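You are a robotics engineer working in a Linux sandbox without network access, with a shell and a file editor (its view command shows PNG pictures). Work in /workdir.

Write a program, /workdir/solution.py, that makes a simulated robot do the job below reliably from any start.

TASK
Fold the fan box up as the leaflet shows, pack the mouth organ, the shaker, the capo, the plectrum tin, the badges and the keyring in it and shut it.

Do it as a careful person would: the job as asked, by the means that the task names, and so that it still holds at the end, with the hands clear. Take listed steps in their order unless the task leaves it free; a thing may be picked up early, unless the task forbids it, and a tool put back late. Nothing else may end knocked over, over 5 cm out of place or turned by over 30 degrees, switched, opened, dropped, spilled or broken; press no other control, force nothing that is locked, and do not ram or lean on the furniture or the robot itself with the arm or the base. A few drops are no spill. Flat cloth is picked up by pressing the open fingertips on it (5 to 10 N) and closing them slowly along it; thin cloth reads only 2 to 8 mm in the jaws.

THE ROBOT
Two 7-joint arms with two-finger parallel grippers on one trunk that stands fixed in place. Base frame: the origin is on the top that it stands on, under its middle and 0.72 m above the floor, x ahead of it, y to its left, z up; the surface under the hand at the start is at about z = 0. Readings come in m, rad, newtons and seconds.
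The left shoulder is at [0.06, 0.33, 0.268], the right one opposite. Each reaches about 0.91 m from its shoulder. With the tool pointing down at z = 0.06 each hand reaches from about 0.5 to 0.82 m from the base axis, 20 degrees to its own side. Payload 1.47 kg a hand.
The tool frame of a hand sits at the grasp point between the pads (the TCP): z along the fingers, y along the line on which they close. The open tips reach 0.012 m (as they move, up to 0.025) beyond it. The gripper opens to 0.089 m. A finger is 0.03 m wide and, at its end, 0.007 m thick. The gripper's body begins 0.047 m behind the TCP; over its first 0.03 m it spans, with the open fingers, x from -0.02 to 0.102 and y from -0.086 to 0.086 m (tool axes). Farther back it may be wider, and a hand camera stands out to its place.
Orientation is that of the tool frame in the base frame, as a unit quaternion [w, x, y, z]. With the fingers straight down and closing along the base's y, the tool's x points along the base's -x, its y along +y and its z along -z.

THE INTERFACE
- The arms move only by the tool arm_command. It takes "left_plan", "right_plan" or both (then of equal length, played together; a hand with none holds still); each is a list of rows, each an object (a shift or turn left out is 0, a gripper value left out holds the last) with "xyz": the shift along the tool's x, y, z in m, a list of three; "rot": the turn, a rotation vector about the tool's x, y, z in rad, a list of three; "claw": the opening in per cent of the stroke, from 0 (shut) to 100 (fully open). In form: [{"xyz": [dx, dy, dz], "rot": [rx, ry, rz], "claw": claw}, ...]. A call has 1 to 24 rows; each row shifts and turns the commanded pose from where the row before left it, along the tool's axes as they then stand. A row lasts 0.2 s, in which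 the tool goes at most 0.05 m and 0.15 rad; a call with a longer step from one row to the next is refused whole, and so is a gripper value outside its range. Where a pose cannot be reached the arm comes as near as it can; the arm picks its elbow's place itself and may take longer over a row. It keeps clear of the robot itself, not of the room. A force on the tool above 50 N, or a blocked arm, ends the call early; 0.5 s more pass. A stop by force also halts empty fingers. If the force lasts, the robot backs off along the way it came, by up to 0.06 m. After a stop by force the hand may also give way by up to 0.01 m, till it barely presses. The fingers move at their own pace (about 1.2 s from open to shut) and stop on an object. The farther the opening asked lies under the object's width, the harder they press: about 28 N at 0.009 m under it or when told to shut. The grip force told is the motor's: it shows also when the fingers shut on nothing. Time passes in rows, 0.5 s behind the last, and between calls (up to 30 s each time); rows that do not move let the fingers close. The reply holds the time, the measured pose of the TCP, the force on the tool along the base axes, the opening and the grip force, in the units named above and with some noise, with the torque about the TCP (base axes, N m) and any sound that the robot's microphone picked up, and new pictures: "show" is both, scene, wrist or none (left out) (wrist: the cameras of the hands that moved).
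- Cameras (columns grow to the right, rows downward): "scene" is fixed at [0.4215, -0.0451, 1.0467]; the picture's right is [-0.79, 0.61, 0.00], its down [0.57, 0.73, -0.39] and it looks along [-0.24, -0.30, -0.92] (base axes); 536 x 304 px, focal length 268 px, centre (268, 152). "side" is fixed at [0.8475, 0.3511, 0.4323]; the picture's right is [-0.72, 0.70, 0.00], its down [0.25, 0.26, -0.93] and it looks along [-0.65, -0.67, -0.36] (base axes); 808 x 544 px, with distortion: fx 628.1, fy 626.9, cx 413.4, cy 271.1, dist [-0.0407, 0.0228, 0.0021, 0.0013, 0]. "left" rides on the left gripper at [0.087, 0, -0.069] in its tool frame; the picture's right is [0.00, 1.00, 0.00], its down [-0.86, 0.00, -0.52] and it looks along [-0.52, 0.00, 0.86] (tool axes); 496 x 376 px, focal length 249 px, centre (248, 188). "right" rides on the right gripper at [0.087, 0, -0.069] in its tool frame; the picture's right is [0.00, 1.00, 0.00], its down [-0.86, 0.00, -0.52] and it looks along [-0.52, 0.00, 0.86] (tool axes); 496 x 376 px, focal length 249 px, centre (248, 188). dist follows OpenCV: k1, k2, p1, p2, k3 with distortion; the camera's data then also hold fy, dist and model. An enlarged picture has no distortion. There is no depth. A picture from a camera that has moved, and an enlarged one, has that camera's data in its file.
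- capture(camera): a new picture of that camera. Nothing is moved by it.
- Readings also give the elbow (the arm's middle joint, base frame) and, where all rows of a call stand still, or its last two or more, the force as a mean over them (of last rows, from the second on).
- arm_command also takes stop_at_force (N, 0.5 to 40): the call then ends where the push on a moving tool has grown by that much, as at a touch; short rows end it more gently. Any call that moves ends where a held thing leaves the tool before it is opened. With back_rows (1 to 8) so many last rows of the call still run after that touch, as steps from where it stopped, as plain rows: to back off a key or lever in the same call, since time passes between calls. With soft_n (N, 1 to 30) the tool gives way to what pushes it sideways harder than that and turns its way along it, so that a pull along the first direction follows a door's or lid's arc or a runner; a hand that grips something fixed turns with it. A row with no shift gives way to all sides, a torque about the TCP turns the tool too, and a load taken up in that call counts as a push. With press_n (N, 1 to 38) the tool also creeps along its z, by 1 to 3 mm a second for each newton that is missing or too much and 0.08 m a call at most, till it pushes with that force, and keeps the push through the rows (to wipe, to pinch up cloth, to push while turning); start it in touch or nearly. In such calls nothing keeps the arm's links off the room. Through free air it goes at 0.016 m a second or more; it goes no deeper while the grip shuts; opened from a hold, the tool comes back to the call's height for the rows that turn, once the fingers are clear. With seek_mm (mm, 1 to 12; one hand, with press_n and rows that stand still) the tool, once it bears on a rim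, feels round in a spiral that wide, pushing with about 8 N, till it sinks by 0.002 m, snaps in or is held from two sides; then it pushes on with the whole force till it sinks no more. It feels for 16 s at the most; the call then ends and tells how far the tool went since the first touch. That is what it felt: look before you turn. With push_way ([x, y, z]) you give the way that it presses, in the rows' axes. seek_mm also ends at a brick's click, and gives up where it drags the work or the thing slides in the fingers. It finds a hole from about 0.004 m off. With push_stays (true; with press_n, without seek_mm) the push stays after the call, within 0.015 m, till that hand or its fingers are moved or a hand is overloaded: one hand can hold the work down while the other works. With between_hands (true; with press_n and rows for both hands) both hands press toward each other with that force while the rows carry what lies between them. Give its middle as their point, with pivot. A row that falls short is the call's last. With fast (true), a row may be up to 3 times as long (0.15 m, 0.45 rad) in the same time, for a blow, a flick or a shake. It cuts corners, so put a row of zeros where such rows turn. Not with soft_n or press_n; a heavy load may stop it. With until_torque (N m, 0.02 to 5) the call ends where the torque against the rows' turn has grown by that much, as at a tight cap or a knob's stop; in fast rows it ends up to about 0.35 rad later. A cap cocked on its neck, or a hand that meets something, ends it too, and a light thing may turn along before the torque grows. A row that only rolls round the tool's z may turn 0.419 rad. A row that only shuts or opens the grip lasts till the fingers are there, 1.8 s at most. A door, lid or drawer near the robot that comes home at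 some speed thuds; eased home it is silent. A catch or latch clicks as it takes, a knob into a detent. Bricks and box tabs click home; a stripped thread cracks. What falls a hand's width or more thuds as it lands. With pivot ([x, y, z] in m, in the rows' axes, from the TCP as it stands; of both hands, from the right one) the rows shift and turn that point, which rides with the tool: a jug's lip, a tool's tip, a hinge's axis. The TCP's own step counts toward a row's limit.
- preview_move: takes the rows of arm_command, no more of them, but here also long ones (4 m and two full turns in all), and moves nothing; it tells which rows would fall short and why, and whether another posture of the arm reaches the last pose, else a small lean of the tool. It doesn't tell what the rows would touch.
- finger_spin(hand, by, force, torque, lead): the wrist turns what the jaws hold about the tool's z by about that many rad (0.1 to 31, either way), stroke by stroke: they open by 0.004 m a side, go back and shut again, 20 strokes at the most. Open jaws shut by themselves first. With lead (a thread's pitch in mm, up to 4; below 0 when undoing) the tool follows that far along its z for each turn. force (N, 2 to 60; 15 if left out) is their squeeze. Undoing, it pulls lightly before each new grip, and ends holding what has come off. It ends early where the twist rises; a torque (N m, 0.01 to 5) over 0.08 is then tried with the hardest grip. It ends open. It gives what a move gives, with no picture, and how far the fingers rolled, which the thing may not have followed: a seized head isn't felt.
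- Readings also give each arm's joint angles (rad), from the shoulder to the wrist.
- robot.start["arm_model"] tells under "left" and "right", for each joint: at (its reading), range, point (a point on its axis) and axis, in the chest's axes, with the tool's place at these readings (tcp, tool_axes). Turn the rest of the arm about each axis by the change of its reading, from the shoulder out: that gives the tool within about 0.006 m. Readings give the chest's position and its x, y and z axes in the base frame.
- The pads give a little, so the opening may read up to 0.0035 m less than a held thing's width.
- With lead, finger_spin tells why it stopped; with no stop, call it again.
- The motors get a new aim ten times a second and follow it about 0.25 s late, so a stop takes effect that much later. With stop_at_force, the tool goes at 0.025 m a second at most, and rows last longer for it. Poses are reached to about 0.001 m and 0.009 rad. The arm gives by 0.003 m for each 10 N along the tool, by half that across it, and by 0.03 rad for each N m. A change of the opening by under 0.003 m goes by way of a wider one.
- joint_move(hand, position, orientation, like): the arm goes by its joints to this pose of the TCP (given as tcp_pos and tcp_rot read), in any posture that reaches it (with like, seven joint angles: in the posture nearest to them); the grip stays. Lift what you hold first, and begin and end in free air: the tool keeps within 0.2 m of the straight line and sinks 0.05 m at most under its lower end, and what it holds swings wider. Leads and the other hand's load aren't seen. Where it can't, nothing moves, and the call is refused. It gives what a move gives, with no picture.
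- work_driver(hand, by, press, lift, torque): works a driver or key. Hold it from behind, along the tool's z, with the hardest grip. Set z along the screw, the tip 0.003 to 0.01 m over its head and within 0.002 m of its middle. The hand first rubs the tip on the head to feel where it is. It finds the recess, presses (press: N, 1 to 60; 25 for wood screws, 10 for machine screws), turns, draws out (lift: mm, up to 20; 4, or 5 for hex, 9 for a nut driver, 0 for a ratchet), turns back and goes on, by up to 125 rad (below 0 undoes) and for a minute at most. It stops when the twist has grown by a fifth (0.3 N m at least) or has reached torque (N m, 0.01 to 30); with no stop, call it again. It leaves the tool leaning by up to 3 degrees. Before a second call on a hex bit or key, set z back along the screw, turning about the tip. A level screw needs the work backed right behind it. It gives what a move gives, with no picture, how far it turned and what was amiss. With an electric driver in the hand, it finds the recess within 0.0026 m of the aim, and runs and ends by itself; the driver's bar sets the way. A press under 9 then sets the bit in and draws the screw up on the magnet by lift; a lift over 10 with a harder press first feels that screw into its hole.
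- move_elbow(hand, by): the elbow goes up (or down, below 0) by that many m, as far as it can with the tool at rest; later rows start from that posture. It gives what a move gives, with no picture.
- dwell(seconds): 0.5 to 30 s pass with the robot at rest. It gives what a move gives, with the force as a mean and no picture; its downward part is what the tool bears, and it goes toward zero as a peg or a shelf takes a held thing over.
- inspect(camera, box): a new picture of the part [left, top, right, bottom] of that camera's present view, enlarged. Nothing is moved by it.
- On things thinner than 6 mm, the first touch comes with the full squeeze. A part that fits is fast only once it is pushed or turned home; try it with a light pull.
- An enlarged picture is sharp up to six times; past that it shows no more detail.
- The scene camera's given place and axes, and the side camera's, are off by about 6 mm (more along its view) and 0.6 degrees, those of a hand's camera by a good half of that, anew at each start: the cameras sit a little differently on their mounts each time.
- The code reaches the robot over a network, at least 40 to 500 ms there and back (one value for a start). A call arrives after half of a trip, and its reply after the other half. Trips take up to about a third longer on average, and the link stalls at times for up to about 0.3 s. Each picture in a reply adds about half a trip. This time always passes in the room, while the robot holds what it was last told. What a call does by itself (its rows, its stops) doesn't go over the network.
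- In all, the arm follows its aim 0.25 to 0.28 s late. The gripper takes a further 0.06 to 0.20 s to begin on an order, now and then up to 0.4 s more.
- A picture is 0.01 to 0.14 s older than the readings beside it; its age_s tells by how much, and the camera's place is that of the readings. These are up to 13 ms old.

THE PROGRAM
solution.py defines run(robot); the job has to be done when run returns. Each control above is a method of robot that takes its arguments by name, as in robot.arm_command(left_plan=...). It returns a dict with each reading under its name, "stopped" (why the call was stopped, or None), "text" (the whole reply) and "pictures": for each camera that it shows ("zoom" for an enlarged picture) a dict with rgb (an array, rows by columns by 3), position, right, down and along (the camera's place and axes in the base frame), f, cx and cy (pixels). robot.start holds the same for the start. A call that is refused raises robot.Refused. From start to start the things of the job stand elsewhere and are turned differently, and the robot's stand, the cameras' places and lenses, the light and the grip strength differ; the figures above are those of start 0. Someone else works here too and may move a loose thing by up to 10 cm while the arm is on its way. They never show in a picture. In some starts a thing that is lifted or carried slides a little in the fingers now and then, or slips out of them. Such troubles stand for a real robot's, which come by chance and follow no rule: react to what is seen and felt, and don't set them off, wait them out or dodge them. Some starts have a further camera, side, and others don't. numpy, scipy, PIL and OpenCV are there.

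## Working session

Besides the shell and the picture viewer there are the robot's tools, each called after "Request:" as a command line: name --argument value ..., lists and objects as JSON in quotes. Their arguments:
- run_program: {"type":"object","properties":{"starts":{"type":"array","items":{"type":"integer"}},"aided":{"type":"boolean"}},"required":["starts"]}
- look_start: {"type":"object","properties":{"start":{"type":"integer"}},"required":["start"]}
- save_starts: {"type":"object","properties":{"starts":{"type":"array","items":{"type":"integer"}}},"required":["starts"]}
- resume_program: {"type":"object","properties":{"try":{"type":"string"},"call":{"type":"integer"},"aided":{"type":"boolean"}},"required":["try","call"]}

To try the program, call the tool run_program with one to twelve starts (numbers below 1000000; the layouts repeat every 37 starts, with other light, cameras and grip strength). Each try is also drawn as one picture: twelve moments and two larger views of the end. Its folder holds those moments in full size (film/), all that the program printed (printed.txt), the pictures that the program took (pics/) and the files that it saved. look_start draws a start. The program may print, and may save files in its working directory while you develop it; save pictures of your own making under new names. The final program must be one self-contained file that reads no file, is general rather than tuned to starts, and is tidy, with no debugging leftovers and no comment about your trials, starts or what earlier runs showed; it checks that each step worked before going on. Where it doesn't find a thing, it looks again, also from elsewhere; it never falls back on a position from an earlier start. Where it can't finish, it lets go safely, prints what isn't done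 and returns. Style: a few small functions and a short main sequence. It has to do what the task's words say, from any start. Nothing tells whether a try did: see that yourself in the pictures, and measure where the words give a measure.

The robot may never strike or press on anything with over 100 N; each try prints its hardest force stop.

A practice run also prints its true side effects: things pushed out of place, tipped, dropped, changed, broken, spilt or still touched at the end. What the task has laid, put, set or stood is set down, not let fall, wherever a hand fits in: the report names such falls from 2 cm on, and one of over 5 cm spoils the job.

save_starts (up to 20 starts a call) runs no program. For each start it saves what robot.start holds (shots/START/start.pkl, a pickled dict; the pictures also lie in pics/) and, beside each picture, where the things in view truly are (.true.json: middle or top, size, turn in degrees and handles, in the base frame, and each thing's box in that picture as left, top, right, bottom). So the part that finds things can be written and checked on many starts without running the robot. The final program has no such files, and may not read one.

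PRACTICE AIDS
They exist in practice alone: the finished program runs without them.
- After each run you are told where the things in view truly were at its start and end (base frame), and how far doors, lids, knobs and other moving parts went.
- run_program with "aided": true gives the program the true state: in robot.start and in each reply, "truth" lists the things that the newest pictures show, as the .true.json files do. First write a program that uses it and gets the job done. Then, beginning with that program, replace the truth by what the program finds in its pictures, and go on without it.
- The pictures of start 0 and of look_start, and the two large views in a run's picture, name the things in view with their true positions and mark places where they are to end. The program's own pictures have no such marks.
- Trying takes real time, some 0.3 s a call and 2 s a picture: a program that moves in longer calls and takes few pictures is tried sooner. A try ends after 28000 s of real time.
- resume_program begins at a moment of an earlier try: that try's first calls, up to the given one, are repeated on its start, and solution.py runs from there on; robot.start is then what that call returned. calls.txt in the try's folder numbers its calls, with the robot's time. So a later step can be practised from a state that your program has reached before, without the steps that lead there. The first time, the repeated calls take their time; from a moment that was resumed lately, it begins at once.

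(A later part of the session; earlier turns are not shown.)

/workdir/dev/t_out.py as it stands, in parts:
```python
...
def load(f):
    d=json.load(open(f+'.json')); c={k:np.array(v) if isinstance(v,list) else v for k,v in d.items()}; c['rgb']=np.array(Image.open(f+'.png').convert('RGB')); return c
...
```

```bash
cd /workdir; cat dev/fold.py
```

```text
# ---------------------------------------------------------------- folding

CARD = 0.003
Job = namedtuple('Job', 'ways holds costs')
RIM = np.array([[sx * 0.1, y, 0.045] for sx in (1, -1) for y in np.arange(-0.14, 0.141, 0.02)]
               + [[sx * 0.0925, y, 0.04] for sx in (1, -1) for y in np.arange(0.18, 0.31, 0.02)]
               + [[sx * x, sy * 0.088, 0.047] for sx in (1, -1) for sy in (1, -1) for x in (0.045, 0.065, 0.085)])


BACK = np.array([[x, 0.0915, z] for x in np.arange(-0.09, 0.091, 0.03) for z in np.arange(0.04, 0.23, 0.03)])


def clears_walls(pose, walls=RIM):
    """Whether knuckles, body and camera of the hand stay off the upright sides and ears."""
    return gap(pose.p + HAND[2:8, :3] @ pose.R.T, HAND[2:8, 3], walls, 0.005) > 0


def holds(points, away, walls=RIM):
    """Poses of shut fingertips on the card at the points, leaning roughly away from the work."""
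    leans = [(away, 12), (away, 30)] + [(turn(Z, a) @ away, 30) for a in (-90, -45, 45, 90)]
    poses = [tips_at(np.r_[point[:2], CARD], down(turn(Z, a) @ X, *lean))
             for point in points for a in (0, 90, 180, 270) for lean in leans]
    return [pose for pose in poses if clears_walls(pose, walls)]


def tilt(pose):
    return 1 + pose.R[2, 2]


def outline(way):
    """The few poses by which a way, a list of strokes, is judged."""
    return [lifted(way[0][0])] + [pose for stroke in way for pose in stroke[::max(1, (len(stroke) - 1) // 4)]]


def plan_job(arms, box, job):
    costs = job.costs + 0.03 * np.add.outer([tilt(way[0][0]) for way in job.ways], [tilt(pose) for pose in job.holds])
    return arms.planner.together([[box.pose(pose) for pose in outline(way)] for way in job.ways],
                                 [[box.pose(lifted(pose)), box.pose(pose)] for pose in job.holds], costs)


def hold_and_reach(arms, box, job, push=-14 * Z):
    """One hand holds the card down; the other comes over the start of its way, which is returned."""
    work, hold = plan_job(arms, box, job)
    log('  plan', work.hand, work.index, hold.index, 'room %.3f' % work.room)
    if work.room < 0:
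        raise Trouble('out of reach')
    for hand in HANDS:
        arms.rise(hand)
    if arms.in_way(hold.hand, hold.q):
        arms.park(work.hand)
    pose = box.pose(job.holds[hold.index])
    arms.over(hold, pose)
    arms.press(hold.hand, pose, box.R @ push)
    way = [[box.pose(pose) for pose in stroke] for stroke in job.ways[work.index]]
    arms.over(work, way[0][0])
    return work.hand, way


def scoop_job(hinge, out, along, inside, width, bend, sweep, o=0.05, lean=6, first=32):
    """A pad meets the edge of a flat panel and lifts it by friction. Then it follows bend, and the shut
    fingertips follow sweep; both are pairs of distance out from the crease and height."""
    def way(start, slant, camera):
        R, shut = (turn(out, slant) @ down(camera, out, a) for a in (6, lean))
        lift = [((width - 0.008) * cos(a), (width - 0.008) * sin(a)) for a in range(0, first + 1, 8)]
        return [[tips_at(start + out * d + Z * z, R, o, out) for d, z in stroke]
                for stroke in ([(width + 0.009, 0.006), (width + 0.009, 0)], lift, bend)] + [[tips_at(start + out * d + Z * z, shut) for d, z in sweep]]
    side = np.cross(Z, out)
    starts = [np.r_[hinge, 0] + side * s for s in along]
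    ways = [way(start, slant, camera * side) for start in starts for camera in (1, -1) for slant in (0, -25, 25)]
    poses = [holds([start - out * d for d in inside], -out) for start in starts]
    in_line = np.equal.outer(np.arange(len(ways)) // 6, [k for k, some in enumerate(poses) for _ in some])
    return Job(ways, sum(poses, []), np.where(in_line, 0, np.inf))


def round_crease(r, first, last, out=0.009, z=0.001):
    return [(r * cos(a) + out, r * sin(a) + z) for a in np.linspace(first, last, 9)]


def push_edge(arms, hand, start, pose, inward, newtons):
    """Sets the pad on the desk and pushes it against the card's edge; returns how far past the pose it had to go."""
    idle, extra, sink = arms.force(hand), 0.0, 0.0025
    arms.go(hand, moved(start, -sink * Z), step=0.002, rest=2)
    if arms.pose(hand).p[2] < start.p[2] - 0.0015:
        sink = 0.0005
        arms.go(hand, moved(start, -sink * Z))
    sink += 0.0002 * newtons * max(0, inward @ arms.to_shoulder(hand))
    for _ in range(4):
        arms.go(hand, moved(pose, inward * extra - sink * Z), step=0.004, rest=2)
        missing = newtons + (arms.force(hand) - idle) @ inward
        if missing < 2:
            break
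        extra += min(missing / 1500, 0.005)
    return extra if missing < newtons / 2 else None


def scoop(arms, box, job, out, newtons=17):
    """A first short lift leaves the edge off the desk, so that the pad then takes it from lower down.
    Ends with shut fingers at the start of the sweep, which is returned."""
    hand, ((hover, desk), lift, bend, sweep) = hold_and_reach(arms, box, job, newtons * (0.35 * out - 1.8 * Z))
    inward = box.R @ -out
    for _ in range(5):
        arms.settle(hand, hover)
        idle = arms.force(hand)
        extra = push_edge(arms, hand, desk, lift[0], inward, newtons)
        if extra is None:
            arms.shift(hand, 0.01 * Z)
            continue
        if len(lift) > 5:
            for pose in lift[:-1]: arms.go(hand, moved(pose, inward * extra), step=0.008, rest=2); state(arms, hand, 'pre', box); peek(arms, 'pre', pose.p, 0.1)
            arms.go(hand, moved(lift[-1], inward * extra), step=0.008, rest=2)
        else: arms.go(hand, [moved(pose, inward * extra) for pose in lift[1:]], step=0.008, rest=2)
        state(arms, hand, 'pre', box)
        lifting = (idle - arms.force(hand)) @ inward > 1.5
        arms.go(hand, [moved(lift[-1], -0.03 * inward), moved(hover, 0.02 * Z - 0.005 * inward), hover])
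        if lifting:
            break
    else:
        raise Trouble('the pad slips off the edge of the card')
    arms.go(hand, [desk, moved(bend[0], inward * extra / 2)], step=0.005)
    arms.go(hand, [moved(pose, inward * extra / 2) for pose in bend[1:]], step=0.015, rest=2)
    peek(arms, 'bent', box.c)
    arms.go(hand, [bend[-2], bend[-3]])
    return hand, sweep


def against(point, push, R, off=0.0):
    """Shut fingertips at the back of an upright panel through the point, to be pushed that way."""
    thick = abs(push @ R[:, 0]) * 0.015 + abs(push @ R[:, 1]) * 0.01 + max(0, -push @ R[:, 2]) * (0.052 - point[2])
    return tips_at(point - push * (thick + CARD / 2 + off), R)


def ear_job(sx, sy):
    """Shut fingertips sweep an upright ear round its crease."""
    def at(R, angle, off=0.0):
        along, across = sy * Y * cos(angle) - sx * X * sin(angle), -sx * X * cos(angle) - sy * Y * sin(angle)
        return against(np.array([sx * 0.0965, sy * 0.088, 0.015]) + along * 0.04, across, R, off)
    turns = [down(turn(Z, a) @ X, *lean) for a in (0, 90, 180, 270)
             for lean in [(X, 0)] + [(turn(Z, b) @ X, 20) for b in (0, 90, 180, 270)]]
    ways = [[[at(R, -65, 0.006)] + [at(R, angle) for angle in np.linspace(-45, 165, 20)]] for R in turns if R[2, 0] > -0.1]
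    points = [(-sx * x, -sy * y) for x in (-0.03, 0.03) for y in (0.03, 0.115)]
    return Job(ways, holds(points, unit([-0.5 * sx, -sy, 0])), 0)


def fold_ear(arms, box, job):
    hand, (sweep,) = hold_and_reach(arms, box, job)
    arms.go(hand, sweep + sweep[:10:-2])
    arms.rise(hand)


def flap_job(hinge, out, along, inside, width):
    """After the scoop, the shut fingertips lay the panel over and take it down by its free edge."""
    edge = [(width * cos(a) + 0.004, width * sin(a) - 0.0005) for a in (131, 141, 152, 163)]
    return scoop_job(hinge, out, along, inside, width, round_crease(width - 0.008, 0, 96, 0, 0),
                     [(width + 0.011, 0.025)] + round_crease(width - 0.011, 70, 128) + edge)


def side_job(sx):
    return flap_job((sx * 0.0965, 0), sx * X, (-0.05, 0, 0.05), (0.115, 0.14), 0.051)


def fold_flap(arms, box, job, out):
    """Card springs back by half, so the panel is bent as far as it goes."""
    hand, sweep = scoop(arms, box, job, out)
    arms.go(hand, [lifted(arms.aim[hand], 0.09), lifted(sweep[0], 0.09)._replace(o=None)])
    arms.grip(hand, 0)
    arms.go(hand, sweep[:-4])
    arms.follow(hand, sweep[-4:], box.R @ out)
    for _ in range(4):
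        if arms.force(hand)[2] < 13:
            arms.shift(hand, -0.003 * Z + 0.001 * arms.to_shoulder(hand), step=0.003, rest=2)
    state(arms, hand, 'over', box); peek(arms, 'over', box.c)
    arms.go(hand, moved(sweep[-4], 0.03 * Z - 0.01 * box.R @ out), step=0.012)
    arms.rise(hand)


def slide(arms, box, goal, walls):
    """Pinches one of the upright walls and slides the box to the goal."""
    turned = (goal.yaw - box.yaw + 180) % 360 - 180
    frames = [Frame(*(box.c + (goal.c - box.c) * t)[:2], box.yaw + turned * t) for t in np.linspace(0, 1, 13)]
    grips = [Pose(np.r_[point, 0.043], turn(out, slant) @ down(camera * np.cross(Z, out)), 0.05)
             for point, out in walls for camera in (1, -1) for slant in (0, -20, 20)]
    paths = [[frame.pose(grip) for frame in frames] for grip in grips]
    plan = arms.planner.alone([outline([path]) for path in paths], 0.03 * np.array([tilt(grip) for grip in grips]))
    log('  slide', plan.hand, plan.index, 'room %.3f' % plan.room)
    hand, path = plan.hand, paths[plan.index]
    arms.park(other_hand(hand))
    arms.over(plan, path[0])
    arms.go(hand, path[0])
    arms.grip(hand, 0)
    arms.go(hand, [pose._replace(o=0) for pose in path[1:]])
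    arms.grip(hand, 0.05)
    arms.rise(hand)


def on_strip(wall, top, inner, s, off):
    """The point s along the inner wall and off outside it, at these angles of the three front creases."""
    angles = np.cumsum([wall, top, inner, -90])
    return np.array([0.051, 0.0065, s, off]) @ np.column_stack([cos(angles), sin(angles)]) + (0, CARD / 2)


def front_job():
    bend = [(r * cos(a), r * sin(a)) for r, a in zip(np.linspace(0.098, 0.078, 9), np.linspace(0, 96, 9))]
    return scoop_job((0, -0.0915), -Y, (0,), (0.15, 0.2), 0.1055, bend, [], 0.085, first=48)


def front_point(d, z):
    return np.array([0, -0.0915 - d, z])


def curl_ways():
    """The hand on the inner wall, as the three front creases go through these angles."""
    def held(angles, camera, slant):
        R = turn(X, 90 - sum(angles)) @ turn(Y, slant) @ down(camera * X)
        return Pose(front_point(*on_strip(*angles, 0.043, 0)), R, 0.07)
    states = ((42, 17, 5), (35, 35, 20), (28, 55, 32), (25, 65, 39), (22, 75, 45))
    return [[held(angles, camera, slant) for angles in states] for camera in (1, -1) for slant in (0, -20, 20)]


def lock_job():
    """The outer fingertip stands the wall up while the inner one rolls the inner wall over the ears and down."""
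    def prongs(camera, slant, d, z, lean, o):
        R = turn(X, lean) @ turn(Y, slant) @ down(camera * X)
        return Pose(front_point(d, z) - R @ [0, camera * o / 2, tip(o)], R, o)
    reach = [(0.105, 0.035, 50, 0.05), (0.05, 0.04, 50, 0.05), (0.022, 0.045, 50, 0.05)]
    roll = [(0.004, 0.046 - 0.001 * k, 50 - 10 * k, 0.05 - 0.0036 * k) for k in range(6)]
    roll += [(0.003, z, 0, o) for z, o in ((0.037, 0.028), (0.033, 0.025), (0.028, 0.024), (0.022, 0.024), (0.016, 0.024))]
    pinch = [(0.009, 0.02, -10, 0.03), (0.009, 0.02, -10, 0.014)]
    ways = [[[prongs(camera, slant, *step) for step in steps] for steps in (reach, roll, pinch)]
            for camera in (1, -1) for slant in (0, -12, 12)]
    return Job(ways, holds([(x, y) for x in (-0.03, 0.03) for y in (0.04, 0.115)], Y), 0)


def lock(arms, box):
    """Rolls the front over the ears, pinches the inner wall home and presses the rim till the tabs click."""
    hand, (reach, roll, pinch) = hold_and_reach(arms, box, lock_job())
    arms.heard.clear()
    arms.go(hand, reach)
    arms.follow(hand, roll, box.R @ Y)
    arms.go(hand, pinch[0])
    arms.rise(other_hand(hand))
    arms.go(hand, [Pose((pinch[0].p + pinch[1].p) / 2, pinch[1].R, 0.02), pinch[1]], rest=2)
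    arms.grip(hand, 0)
    state(arms, hand, 'pinch', box); peek(arms, 'pinch', box.c)
    arms.grip(hand, 0.03)
    rim = Pose(box.point([0, -0.086, 0.055]) - pinch[1].R[:, 2] * tip(0), pinch[1].R, 0)
    arms.go(hand, lifted(pinch[1], 0.1)._replace(o=0.03))
    arms.grip(hand, 0)
    arms.press(hand, rim, -14 * Z)
    state(arms, hand, 'rim', box); peek(arms, 'rim', box.c)
    arms.rise(hand)
    return arms.heard.count('click') >= 2


def wing_job(sx):
    return flap_job((sx * 0.0925, 0.245), sx * X, (-0.03, 0, 0.03), (0.085, 0.115), 0.0425)


def tuck_job():
    return flap_job((0, 0.3156), Y, (-0.03, 0, 0.03), (0.115, 0.14), 0.0425)


def curl(arms, box):
    paths = [[box.pose(p) for p in way] for way in curl_ways()]
    plan = arms.planner.alone([outline([p]) for p in paths], 0.005 * (np.arange(6) % 3 > 0))
    log('  curl', plan.hand, plan.index, 'room %.3f' % plan.room)
    hand, path = plan.hand, paths[plan.index]
    arms.park(other_hand(hand))
    arms.over(plan, path[0])
    arms.go(hand, path[0])
    arms.grip(hand, 0)
    arms.go(hand, [pose._replace(o=0) for pose in path[1:] + path[-2:0:-1]])
    arms.grip(hand, 0.05)
    arms.rise(hand)


def on_lid(wall, lid, flap=0, s=0.0, off=0.0):
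    """The point s along the flap and off outside it, at these angles of the three rear creases."""
    angles = np.cumsum([wall, lid, flap, -90])
    y, z = np.array([0.051, 0.1731, s, off]) @ np.column_stack([cos(angles), sin(angles)])
    return np.array([0, 0.0915 + y, CARD / 2 + z])


def back_job():
    """Held by its flap, the lid has its crease broken and then draws the back wall up."""
    def held(camera, slant, wall, lid, lean):
        R = turn(X, lean) @ turn(Y, slant) @ down(camera * X)
        return Pose(on_lid(wall, lid, 90 + lean - wall - lid, 0.042), R, 0)
    steps = [(0, 0, 0), (1, 12, 4), (2, 24, 8), (3, 36, 12), (15, 28, 12), (30, 20, 14), (45, 14, 18), (60, 12, 25), (74, 10, 32), (87, 10, 40)]
    ways = [[[held(camera, slant, *step) for step in steps]] for camera in (1, -1) for slant in (0, -20, 20)]
    return Job(ways, holds([(x, y) for x in (-0.035, 0.035) for y in (0, 0.025)], -Y, np.vstack([RIM, BACK])), 0)


def raise_back(arms, box):
    hand, (path,) = hold_and_reach(arms, box, back_job(), -20 * Z)
    arms.grip(hand, 0.085)
    arms.go(hand, moved(path[0], box.R @ [0, 0.012, 0])._replace(o=0.085))
    arms.go(hand, path[0]._replace(o=0.03), step=0.003)
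    arms.grip(hand, 0)
    for pose in path[1:]:
        arms.go(hand, pose, step=0.015, rest=2); state(arms, hand, 'back', box); peek(arms, 'back', box.point([0, 0.15, 0.08]), 0.3)
    arms.go(hand, path[-2:-4:-1] + [path[-4]._replace(R=path[-5].R)])
    arms.grip(hand, 0.085)
    arms.rise(hand, 0.3)
    arms.rise(other_hand(hand))
```

```bash
cd /workdir; cat dev/pack.py dev/shut.py dev/aid.py
```

```text
# ---------------------------------------------------------------- packing

Item = namedtuple('Item', 'name size slot')
ITEMS = [Item('shaker', (0.07, 0.034, 0.02), (0.0, -0.037, 90)), Item('capo', (0.074, 0.032, 0.017), (-0.004, 0.043, 90)),
         Item('mouth organ', (0.104, 0.03, 0.022), (-0.055, 0.03, 90)), Item('keyring', (0.046, 0.038, 0.019), (-0.052, -0.052, 90)),
         Item('plectrum tin', (0.06, 0.035, 0.016), (0.052, -0.038, 0)), Item('badges', (0.048, 0.048, 0.018), (0.05, 0.03, 0))]


def pack(arms, box, item, place, bottom):
    """Carries the item from its place to its slot and sets it down there."""
    width, slot = item.size[1], Frame(*box.point([*item.slot[:2], 0])[:2], box.yaw + item.slot[2])
    def grip(frame, camera, floor, o): return frame.pose(Pose(Z * (floor + 0.005 + tip(width)), down(camera * X), o))
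    ways = [[grip(place, a, bottom, width + 0.03), grip(slot, b, CARD, None)] for a in (1, -1) for b in (1, -1)]
    ways = [way for way in ways if (way[1].R[:, 0] @ box.R)[1] < 0.5]
    paths = [[lifted(a), a, lifted(a), lifted(b)._replace(o=width), b._replace(o=width)] for a, b in ways]
    plan = arms.planner.alone(paths)
    hand, (take, put) = plan.hand, ways[plan.index]
    log('  pack', item.name, hand, plan.index, 'room %.3f' % plan.room)
    arms.park(other_hand(hand))
    arms.over(plan, take)
    idle = arms.call('dwell', seconds=1)[hand + '_mean force']
    arms.go(hand, take)
    o = arms.grip(hand, 0)
    arms.go(hand, lifted(take, 0.1)._replace(o=None), carrying=True)
    log('   o', o, 'weight', np.round(np.array(arms.call('dwell', seconds=1)[hand + '_mean force']) - idle, 2))
    arms.go(hand, [lifted(put, 0.1), lifted(put, put.p[2] + 0.025)], carrying=True)
    arms.go(hand, put, step=0.006, rest=2, carrying=True); state(arms, hand, 'put', box)
    arms.grip(hand, width + 0.006)
    arms.rise(hand)


# ---------------------------------------------------------------- shutting

def tuck_ways():
    """Astride the lid's front crease, one fingertip lowers the lid while the other tucks the flap in."""
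    def rear(wall, lid):
        return on_lid(wall, lid, 0, -0.018, CARD / 2)

    def prongs(camera, slant, point, lean, o):
        R = turn(X, lean) @ turn(Y, slant) @ down(camera * X)
        return Pose(point - R @ [0, -camera * o / 2, tip(o)], R, o)

    def astride(wall, lid, flap):
        chord = rear(wall, lid) - on_lid(wall, lid, flap, 0.026, CARD / 2)
        return rear(wall, lid), np.degrees(np.arctan2(chord[2], chord[1])), np.linalg.norm(chord)
    take = [astride(88, lid, flap) for lid, flap in ((54, 62), (64, 55))]
    tuck = [astride(88, lid, flap) for lid, flap in ((66, 62), (69, 75), (72, 90), (75, 102), (78, 102), (81, 98))]
    home = [(rear(89, lid), lean, 0.036) for lid, lean in ((82, 20), (85, 5), (91, 0))]
    return [[[prongs(camera, slant, *step) for step in steps] for steps in (take, tuck, home)]
            for camera in (1, -1) for slant in (0, -15, 15)]


def swing_ways():
    """Shut fingertips swing the lid over from behind, and then stand behind the back wall."""
    def behind(R, wall, lid, s):
        return Pose(on_lid(wall, lid, 0, s - 0.1731, 0.011) - R[:, 2] * tip(0), R, 0)
    steps = ((15, 0, 0.163), (28, 4, 0.163), (40, 7, 0.163), (52, 10, 0.158), (64, 12, 0.143), (76, 14, 0.125),
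             (86, 18, 0.108), (88, 30, 0.105), (88, 45, 0.105), (88, 60, 0.105))
    turns = [turn(Y, slant) @ down(camera, Y, 35) for camera in (X, -X, Y) for slant in (0, -15, 15, -30, 30)]
    return [[[behind(R, *step) for step in steps], [against(np.array([0, 0.0925, 0.03]), -Y, R)]] for R in turns]


def plan_shut(arms, box):
    tucks, swings = tuck_ways(), swing_ways()
    costs = 0.03 * np.add.outer([tilt(way[-1][-1]) for way in tucks], [tilt(way[0][0]) for way in swings])
    work, hold = arms.planner.together([[box.pose(p) for p in outline(way)] for way in tucks],
                                       [[box.pose(p) for p in [lifted(way[0][0])] + way[0][::3] + way[1]] for way in swings], costs, 2)
    return work, hold, [[box.pose(p) for p in stroke] for stroke in tucks[work.index] + swings[hold.index]]


def shut(arms, box):
    work, hold, (take, tuck, home, swing, (stop,)) = plan_shut(arms, box)
    F, back = box.point([0, 0.0, 0.09]), box.R @ Y
    log('  plan', work.hand, work.index, hold.index, 'room %.3f' % work.room)
    def show(tag, hand): state(arms, hand, tag, box); peek(arms, tag, F, 0.25)
    arms.park(work.hand)
    arms.over(hold, lifted(moved(swing[0], back * 0.03), 0.2))
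    arms.go(hold.hand, [moved(swing[0], back * 0.03), swing[0]])
    for k in range(1, len(swing)):
        arms.go(hold.hand, swing[k], step=0.015)
        if k % 2: show('swing', hold.hand)
    arms.over(work, lifted(take[0], 0.24))
    arms.go(work.hand, take, step=0.015); show('taken', work.hand)
    arms.go(hold.hand, [moved(swing[-1], 0.12 * back), moved(stop, back * 0.025)])
    arms.go(hold.hand, stop, step=0.006, rest=2); show('backed', hold.hand)
    for pose in tuck + home:
        arms.go(work.hand, pose, step=0.008, rest=2); state(arms, hold.hand, 'stop', box); show('tuck', work.hand)
    arms.rise(work.hand); show('up', hold.hand)
    arms.shift(hold.hand, back * 0.02, step=0.006); arms.rise(hold.hand); show('free', hold.hand)
    arms.call('dwell', seconds=10); show('later', hold.hand)
from PIL import Image
np.set_printoptions(suppress=True, precision=4, linewidth=200)
_LOG = []
def log(*a):
    s = ' '.join(str(x) for x in a); print(s)
TRUTH = {}
def note(reply):
    for t in reply.get('truth', []) or []: TRUTH[t['name']] = t
    return reply
def true_box():
    t = TRUTH['fan box']; return Frame(t['centre'][0], t['centre'][1], t['yaw'])
def true_frame(arms):
    """truth frame with the yaw refined from the pivots"""
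    TRUTH.clear(); note(arms.call('capture', camera='scene'))
    f = true_box(); loc = {'right side': (0.0965, 0), 'left side': (-0.0965, 0), 'front wall': (0, -0.0915), 'back wall': (0, 0.0915)}
    return f
def angles():
    return {k[8:]: t['now'] for k, t in TRUTH.items() if k.startswith('fan box ') and abs(t.get('now', 0)) > 0.4}
def peek(arms, tag, p=None, half=0.22, cam="side"):
    if cam not in SIDE: cam = "scene"
    TRUTH.clear(); c = SIDE.get(cam)
    if p is None or c is None:
        r = note(arms.call('capture', camera=cam)); pic = r['pictures'][cam]
    else:
        d = np.array(p) - c['position']; z = d @ c['along']
        u, v = c['cx'] + c['f'] * (d @ c['right']) / z, c['cy'] + c['f'] * (d @ c['down']) / z
        r = c['f'] * half / z; H, W = c['rgb'].shape[:2]
        r = note(arms.call('inspect', camera=cam, box=[int(max(0, u - r)), int(max(0, v - r * H / W)), int(min(W, u + r)), int(min(H, v + r * H / W))])); pic = r['pictures']['zoom']
    Image.fromarray(pic['rgb']).save('%04d_%s.png' % (arms.reading['time'], tag))
    t = TRUTH.get('fan box', {})
    log('  ', tag, t.get('centre', [0])[:2], t.get('yaw'), ' '.join('%s=%.0f' % (''.join(w[0] for w in k.split()), v) for k, v in sorted(angles().items())))
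SIDE = {}
_call = Arms.call
def _loud(self, control, **kw):
    r = _call(self, control, **kw)
    for l in r.get('text', '').split('\n'):
        if any(w in l for w in ('click', 'thud', 'sound', 'heard', 'microphone', 'crack')): log('  SOUND t%.0f' % r.get('time', 0), l[:200])
    return r
Arms.call = _loud
def begin(robot):
    if 'arm_model' not in robot.start:
        if 'left_tcp_pos' not in robot.start: robot.start.update(robot.dwell(seconds=0.5))
        robot.start['arm_model'] = MODEL; robot.start.setdefault('pictures', {})
    arms = Arms(robot); note(robot.start)
    for cam in ('side', 'scene'):
        try: SIDE[cam] = robot.start['pictures'].get(cam) or note(arms.call('capture', camera=cam))['pictures'][cam]
        except robot.Refused: pass
    return arms
def state(arms, hand, tag, f=None):
    e = (arms.pose(hand).p - arms.aim[hand].p) * 1000; F = arms.force(hand)
    if f is not None: e, F = e @ f.R, F @ f.R
    log('  ', tag, hand[0], 't%.0f' % arms.reading['time'], 'e', e.round(1), 'F', F.round(1), 'o', arms.reading[hand + '_opening'])
MODEL = {'left': {'at': [0.4468, 0.19722, 0.30578, 1.58162, -0.06021, 1.372, -2.38272], 'range': [[-3.05433, 3.05433], [-2.02458, 2.05949], [-3.05433, 3.05433], [-0.05236, 3.15905], [-3.05433, 3.05433], [-1.65806, 3.10669], [-3.05433, 3.05433]], 'point': [[0.06, 0.33, 0.0], [0.06, 0.33, 0.0], [0.1118, 0.3052, 0.2874], [0.1492, 0.2697, 0.2775], [0.4072, 0.0316, 0.2858], [0.4072, 0.0316, 0.2858], [0.4623, -0.0207, 0.1888]], 'axis': [[0.0, 0.0, -1.0], [0.432, 0.9019, 0.0], [-0.1767, 0.0846, -0.9806], [0.6782, 0.7325, -0.059], [-0.7114, 0.6745, 0.1974], [0.688, 0.7257, 0.0], [0.0, 0.0, 1.0]], 'slides': [False, False, False, False, False, False, False], 'tcp': [0.4623, -0.0207, 0.039], 'tool_axes': [[-1.0, 0.0, 0.0], [0.0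, 1.0, 0.0], [0.0, 0.0, -1.0]]}, 'right': {'at': [-1.56137, -0.25499, 0.0103, 2.19091, 0.00279, 1.20567, 1.58912], 'range': [[-3.05433, 3.05433], [-2.02458, 2.05949], [-3.05433, 3.05433], [-0.05236, 3.15905], [-3.05433, 3.05433], [-1.65806, 3.10669], [-3.05433, 3.05433]], 'point': [[0.06, -0.33, 0.0], [0.06, -0.33, 0.0], [0.0593, -0.2561, 0.2836], [0.0603, -0.3069, 0.2968], [0.0669, -0.6544, 0.2469], [0.0669, -0.6544, 0.2469], [0.0683, -0.7304, 0.1498]], 'axis': [[0.0, 0.0, 1.0], [1.0, 0.0093, 0.0], [-0.0024, 0.2521, 0.9677], [0.9998, 0.0193, -0.0026], [0.0171, -0.9339, -0.3572], [0.9998, 0.0184, 0.0], [0.0, 0.0001, -1.0]], 'slides': [False, False, False, False, False, False, False], 'tcp': [0.0683, -0.7304, 0.0], 'tool_axes': [[-1.0, -0.0001, 0.0], [0.0, 1.0, 0.0001], [0.0, 0.0001, -1.0]]}}
```

```bash
cd /workdir; cat dev/e30.py dev/e21.py dev/e22.py dev/e23.py dev/e25.py dev/e26.py dev/e13.py; cat dev/t_feas.py; nproc; free -g
```

```text
import pickle, time
LENS = np.array([0.087, 0, -0.069])
def view_poses(target, distance, headings=range(0, 360, 45), tilts=(0, 15, 30)):
    poses = []
    for heading in headings:
        side = turn(Z, heading) @ X
        for t in tilts:
            R = down(side, -side, 31 - t)
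            ray = R @ turn(Y, -38) @ Z
            poses.append(Pose(target - ray * distance - R @ LENS, R, None))
    return poses
SHOTS = []
def shoot(arms, hand, poses, tag, costs=0.0):
    plan = arms.planner.alone([[p._replace(o=0.0888)] for p in poses], costs, [hand])
    log(tag, hand, plan.index, round(plan.room, 3))
    if plan.room < 0.005: return
    if arms.in_way(hand, plan.q): arms.park(other_hand(hand))
    arms.swing(hand, poses[plan.index], plan.q)
    r = arms.call('capture', camera=hand)
    SHOTS.append(dict(tag=tag, hand=hand, pic=r['pictures'][hand], truth=r.get('truth'), reading={k: v for k, v in arms.reading.items() if k not in ('pictures', 'truth')}))
def run(robot):
    t0 = time.time(); arms = Arms(robot); note(robot.start)
    for h in HANDS: arms.go(h, moved(arms.aim[h], Z * (0.38 - arms.aim[h].p[2])), step=0.04)
    for h in HANDS: arms.park(h)
    for h, s in (('left', 1), ('right', -1)):
        for y in (0.48, 0.12):
            shoot(arms, h, view_poses(np.array([0.3, s * y, 0]), 0.5, tilts=(0,)), 'survey')
        arms.park(h)
    for s in SHOTS: note(s)
    box = true_box(); board = np.array(TRUTH['gift board']['centre'])
    for h in HANDS:
        for k, hs in enumerate((range(0, 120, 20), range(120, 240, 20), range(240, 360, 20))):
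            shoot(arms, h, view_poses(box.point([0, 0.07, 0]), 0.33, hs), 'blank')
        if (board[1] > 0) == (h == 'left'): shoot(arms, h, view_poses(board, 0.27), 'board', np.tile([0, 0.002, 0.006], 8))
        arms.park(h)
    pickle.dump(dict(shots=SHOTS, start=robot.start), open('shots.pkl', 'wb')); log(time.time() - t0)
def look(arms, box, tag):
    peek(arms, tag, box.c, 0.25)
    if 'fan box' not in TRUTH: peek(arms, tag, cam='scene')
    return true_box()
SIDES = [((sx * 0.0965, 0), sx * X) for sx in (1, -1)]
def run(robot):
    arms = begin(robot); box = resync(arms)
    for sx in (1, -1):
        fold_flap(arms, box, side_job(sx), sx * X); box = look(arms, box, 'side')
    for h in HANDS: arms.rise(h)
    goal = Frame(0.345, 0.15, 14); slide(arms, box, goal, SIDES); box = look(arms, goal, 'slid')
    for sy in (-1, 1):
        for sx in (1, -1):
            fold_ear(arms, box, ear_job(sx, sy)); box = look(arms, box, 'ear')
    hand, _ = scoop(arms, box, front_job(), -Y, 12)
    arms.rise(hand); arms.rise(other_hand(hand)); box = look(arms, box, 'front')
    curl(arms, box); box = look(arms, box, 'curled')
    for side in SIDES:
        slide(arms, box, box, [side]); box = look(arms, box, 'squared')
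def rolled(box, pose, about, degrees):
    T = turn(box.R @ X, degrees); c = box.point(about)
    return Pose(c + T @ (pose.p - c), T @ pose.R, pose.o)
def lock(arms, box):
    hand, (path,) = hold_and_reach(arms, box, lock_job()); F = box.point([0, -0.09, 0.04])
    def show(tag): state(arms, hand, tag, box); peek(arms, tag, F, 0.16)
    arms.go(hand, path[:3]); lag = 0.0
    try:
        for pose in path[3:-4]:
            lag = arms.follow(hand, [pose], box.R @ Y, lag)
        show('low')
        low = path[-5]
        tilted = moved(rolled(box, low, front_point(0.002, 0.052), -10), box.R @ [0, 0.003, 0.003])._replace(o=0.03)
        arms.go(hand, tilted, rest=2); show('tilt')
        arms.grip(hand, 0); show('pinch'); log(arms.reading['text'])
        arms.grip(hand, 0.03); show('open')
        top = tips_at(box.point([0, -0.086, 0.055]), low.R)
        arms.go(hand, lifted(top, 0.1)._replace(o=0.03)); arms.grip(hand, 0)
        arms.go(hand, moved(top, 0.005 * Z), rest=2)
        for k in range(6):
            arms.go(hand, moved(top, -0.002 * k * Z), rest=2); show('seat')
            if arms.force(hand)[2] > 25: break
    except Trouble as e: log(e)
    arms.rise(hand); arms.rise(other_hand(hand)); peek(arms, 'free', F, 0.16)
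def run(robot):
    arms = begin(robot); box = resync(arms)
    lock(arms, box)
def look(arms, box, tag):
    peek(arms, tag, box.point([0, 0.12, 0]), 0.3)
    if 'fan box' not in TRUTH: peek(arms, tag, cam='scene')
    return true_box()
def run(robot):
    arms = begin(robot); box = resync(arms)
    goal = Frame(0.29, 0.09, -25); slide(arms, box, goal, [((0, -0.0883), -Y)]); box = look(arms, goal, 'slid')
    for sx in (1, -1):
        fold_flap(arms, box, wing_job(sx), sx * X); box = look(arms, box, 'wing')
    fold_flap(arms, box, tuck_job(), Y)
    for h in HANDS: arms.park(h)
    box = look(arms, box, 'flap')
def look(arms, box, tag):
    peek(arms, tag, box.point([0, 0.05, 0.05]), 0.3)
    if 'fan box' not in TRUTH: peek(arms, tag, cam='scene')
    return true_box()
def run(robot):
    arms = begin(robot); box = resync(arms)
    things = {n: dict(centre=c, yaw=y) for n, c, y in [('shaker',(0.339,-0.169),-40),('capo',(0.284,-0.228),-45),('mouth organ',(0.229,-0.286),-41),('keyring',(0.364,-0.303),-39),('plectrum tin',(0.31,-0.361),-46),('badges',(0.419,-0.244),-43)]}
    raise_back(arms, box); box = look(arms, box, 'raised')
    goal = Frame(0.335, 0.1, 8); slide(arms, box, goal, [((0, -0.0883), -Y)]); box = look(arms, goal, 'slid')
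    for item in ITEMS:
        t = things[item.name]
        pack(arms, box, item, Frame(*t['centre'][:2], t['yaw']), 0.008)
    for h in HANDS: arms.park(h)
    box = look(arms, box, 'packed')
def run(robot):
    arms = begin(robot); box = resync(arms)
    shut(arms, box)
def resync(arms):
    for h in HANDS:
        arms.aim[h] = arms.aim[h]._replace(o=None)
        if arms.aim[h].p[2] < 0.1:
            arms.move(h, lifted(arms.aim[h])); arms.aim[h] = arms.pose(h)._replace(o=None)
    peek(arms, 'a', cam='scene'); return true_box()
import pickle, json, glob, types
exec(open('/workdir/solution.py').read())
def start_of(n):
    st = pickle.load(open('/workdir/shots/%d/start.pkl' % n, 'rb'))
    things = {}
    for f in glob.glob('/workdir/shots/%d/pics/*.true.json' % n):
        for t in json.load(open(f))['things']: things[t['name']] = t
    return st, things
if __name__ == '__main__':
  for n in range(20):
    st, th = start_of(n); arms = Arms(types.SimpleNamespace(start=st)); t = th.get('fan box')
    if not t: print(n, 'none'); continue
    box = Frame(*t['centre'][:2], t['yaw'])
    print(n, box, 'side' in st['pictures'], ['%.3f' % plan_job(arms, box, side_job(s))[0].room for s in (1, -1)])
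2
               total        used        free      shared  buff/cache   available
Mem:               3           0           3           0           0           3
Swap:              0           0           0
```

```bash
cd /workdir; python3 - <<'E'
import pickle, numpy as np
d=pickle.load(open('runs/055_start0/shots.pkl','rb'))
print(d['start'].keys())
s=d['shots'][4]
print(s.keys(), {k:(v if k!='rgb' else v.shape) for k,v in s['pic'].items()})
for t in s['truth']: print(t)
print(s['reading'].keys())
print(s['reading']['text'])
E
ls runs | tail -30; ls shots/0 shots/0/pics
```

```text
dict_keys(['stopped', 'text', 'time', 'left_tcp_pos', 'left_tcp_rot', 'left_wrist_force', 'left_ft_torque', 'left_opening', 'left_finger_force', 'left_joint angles', 'left_elbow', 'right_tcp_pos', 'right_tcp_rot', 'right_wrist_force', 'right_ft_torque', 'right_opening', 'right_finger_force', 'right_joint angles', 'right_elbow', 'chest position', 'chest axes', 'truth', 'pictures', 'arm_model'])
dict_keys(['tag', 'hand', 'pic', 'truth', 'reading']) {'position': array([0.2882, 0.0829, 0.264 ]), 'right': array([ 9.849e-01, -1.734e-01,  2.000e-04]), 'down': array([-0.1502, -0.8522,  0.5011]), 'along': array([-0.0867, -0.4936, -0.8654]), 'f': 249.4, 'cx': 248.0, 'cy': 188.0, 'age_s': 0.038, 'rgb': (376, 496, 3)}
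{'name': 'fan box', 'centre': [0.315, -0.147, 0.002], 'size': [0.193, 0.183, 0.003], 'yaw': 61.0, 'tilt': 0, 'foot_top_z': [0.0, 0.003]}
{'name': 'mouth organ', 'centre': [0.172, -0.589, 0.019], 'size': [0.104, 0.03, 0.022], 'yaw': -21.0, 'tilt': 0, 'foot_top_z': [0.008, 0.03]}
{'name': 'fan box inside', 'top': [0.313, -0.146, 0.003], 'size': [0.166, 0.146], 'yaw': 61.0}
{'name': 'shaker', 'centre': [0.235, -0.442, 0.018], 'size': [0.07, 0.034, 0.02], 'yaw': -20.0, 'tilt': 0, 'foot_top_z': [0.008, 0.028]}
{'name': 'capo', 'centre': [0.204, -0.515, 0.017], 'size': [0.074, 0.032, 0.017], 'yaw': -25.0, 'tilt': 0, 'foot_top_z': [0.008, 0.025]}
{'name': 'plectrum tin', 'centre': [0.274, -0.632, 0.016], 'size': [0.06, 0.035, 0.016], 'yaw': -26.0, 'tilt': 0, 'foot_top_z': [0.008, 0.024]}
{'name': 'badges', 'centre': [0.336, -0.485, 0.017], 'size': [0.048, 0.048, 0.018], 'yaw': -23.0, 'tilt': 0, 'foot_top_z': [0.008, 0.026]}
{'name': 'keyring', 'centre': [0.305, -0.558, 0.018], 'size': [0.046, 0.038, 0.019], 'yaw': -19.0, 'tilt': 0, 'foot_top_z': [0.008, 0.027]}
{'name': 'fan box right back ear', 'centre': [0.272, 0.017, 0.002], 'handles': [[0.251, 0.024, 0.002]], 'moves': 'turns', 'axis': [0.48, 0.87, 0.0], 'pivot': [0.297, 0.003, 0.002], 'now': 0.0, 'shut_open': [90.0, 0.0]}
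{'name': 'fan box back wall', 'centre': [0.212, -0.09, 0.002], 'moves': 'turns', 'axis': [0.48, 0.87, 0.0], 'pivot': [0.235, -0.102, 0.002], 'now': -0.0, 'shut_open': [90.0, 0.0]}
{'name': 'fan box right side', 'centre': [0.374, -0.04, 0.002], 'moves': 'turns', 'axis': [0.87, -0.48, 0.0], 'pivot': [0.362, -0.062, 0.002], 'now': 0.0, 'shut_open': [90.0, 0.0]}
{'name': 'fan box right lid wing', 'centre': [0.166, 0.064, 0.002], 'handles': [[0.163, 0.083, 0.002]], 'moves': 'turns', 'axis': [0.87, -0.48, 0.0], 'pivot': [0.159, 0.045, 0.002], 'now': 0.0, 'shut_open': [90.0, 0.0]}
{'name': 'fan box lid', 'centre': [0.114, -0.036, 0.002], 'moves': 'turns', 'axis': [0.48, 0.87, 0.0], 'pivot': [0.19, -0.078, 0.002], 'now': 0.0, 'shut_open': [90.0, 0.0]}
{'name': 'fan box right front ear', 'centre': [0.477, -0.097, 0.002], 'handles': [[0.495, -0.112, 0.002]], 'moves': 'turns', 'axis': [-0.48, -0.87, 0.0], 'pivot': [0.452, -0.082, 0.002], 'now': -0.0, 'shut_open': [90.0, 0.0]}
{'name': 'fan box left back ear', 'centre': [0.154, -0.197, 0.002], 'handles': [[0.139, -0.177, 0.002]], 'moves': 'turns', 'axis': [0.48, 0.87, 0.0], 'pivot': [0.178, -0.211, 0.002], 'now': 0.0, 'shut_open': [90.0, 0.0]}
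{'name': 'fan box front wall', 'centre': [0.417, -0.204, 0.002], 'moves': 'turns', 'axis': [-0.48, -0.87, 0.0], 'pivot': [0.395, -0.191, 0.002], 'now': -0.0, 'shut_open': [90.0, 0.0]}
dict_keys(['stopped', 'text', 'time', 'left_tcp_pos', 'left_tcp_rot', 'left_wrist_force', 'left_ft_torque', 'left_opening', 'left_finger_force', 'left_joint angles', 'left_elbow', 'right_tcp_pos', 'right_tcp_rot', 'right_wrist_force', 'right_ft_torque', 'right_opening', 'right_finger_force', 'right_joint angles', 'right_elbow', 'chest position', 'chest axes'])
time: 30.8
left_tcp_pos: [0.2735, -0.0021, 0.1924]
left_tcp_rot: [-0.006, 0.765, 0.643, 0.009]
left_wrist_force: [0.5, -0.1, 0.6]
left_ft_torque: [0.04, 0.03, -0.04]
left_opening: 0.0887
left_finger_force: 0.1
left_joint angles: [0.953, -0.197, 0.052, 2.354, -0.005, 0.997, 2.405]
left_elbow: [0.0533, 0.332, 0.5668]
right_tcp_pos: [0.3299, -0.4799, 0.36]
right_tcp_rot: [0.0, 0.98, -0.198, 0.003]
right_wrist_force: [-0.5, -0.5, 0.7]
right_ft_torque: [-0.03, -0.03, 0.01]
right_opening: 0.0888
right_finger_force: 0.0
right_joint angles: [-0.517, -0.569, 0.005, 2.182, 0.005, 1.525, -0.112]
right_elbow: [-0.0391, -0.2741, 0.5425]
chest position: [0.0001, 0.0001, 0.2683]
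chest axes: [[1.0, 0.0, 0.0], [0.0, 1.0, 0.0], [0.0, 0.0, 1.0]]
036_start17
037_start17
038_start17
039_start17
040_start17
041_start17
042_start17
043_start14
043_start17
043_start5
043_start6
044_start6
045_start6
046_start6
047_start6
048_start6
049_start6
050_start6
051_start6
052_start6
053_start6
054_start6
055_start0
055_start10
055_start11
055_start15
055_start18
055_start2
055_start4
055_start8
shots/0:
pics
start.pkl

shots/0/pics:
000_left.json
000_left.png
000_left.true.json
000_right.json
000_right.png
000_right.true.json
000_scene.json
000_scene.png
000_scene.true.json
000_side.json
000_side.png
000_side.true.json
```

```bash
cd /workdir; python3 - <<'E'
import pickle, numpy as np
from PIL import Image
for n in (0,4):
    d=pickle.load(open('runs/055_start%d/shots.pkl'%n,'rb'))
    ims=[s['pic']['rgb'] for s in d['shots']]
    while len(ims)<12: ims.append(np.zeros_like(ims[0]))
    M=np.vstack([np.hstack(ims[i*4:i*4+4]) for i in range(3)])
    Image.fromarray(M).save('/tmp/m%d.png'%n)
E
```

```text
(no output)
```

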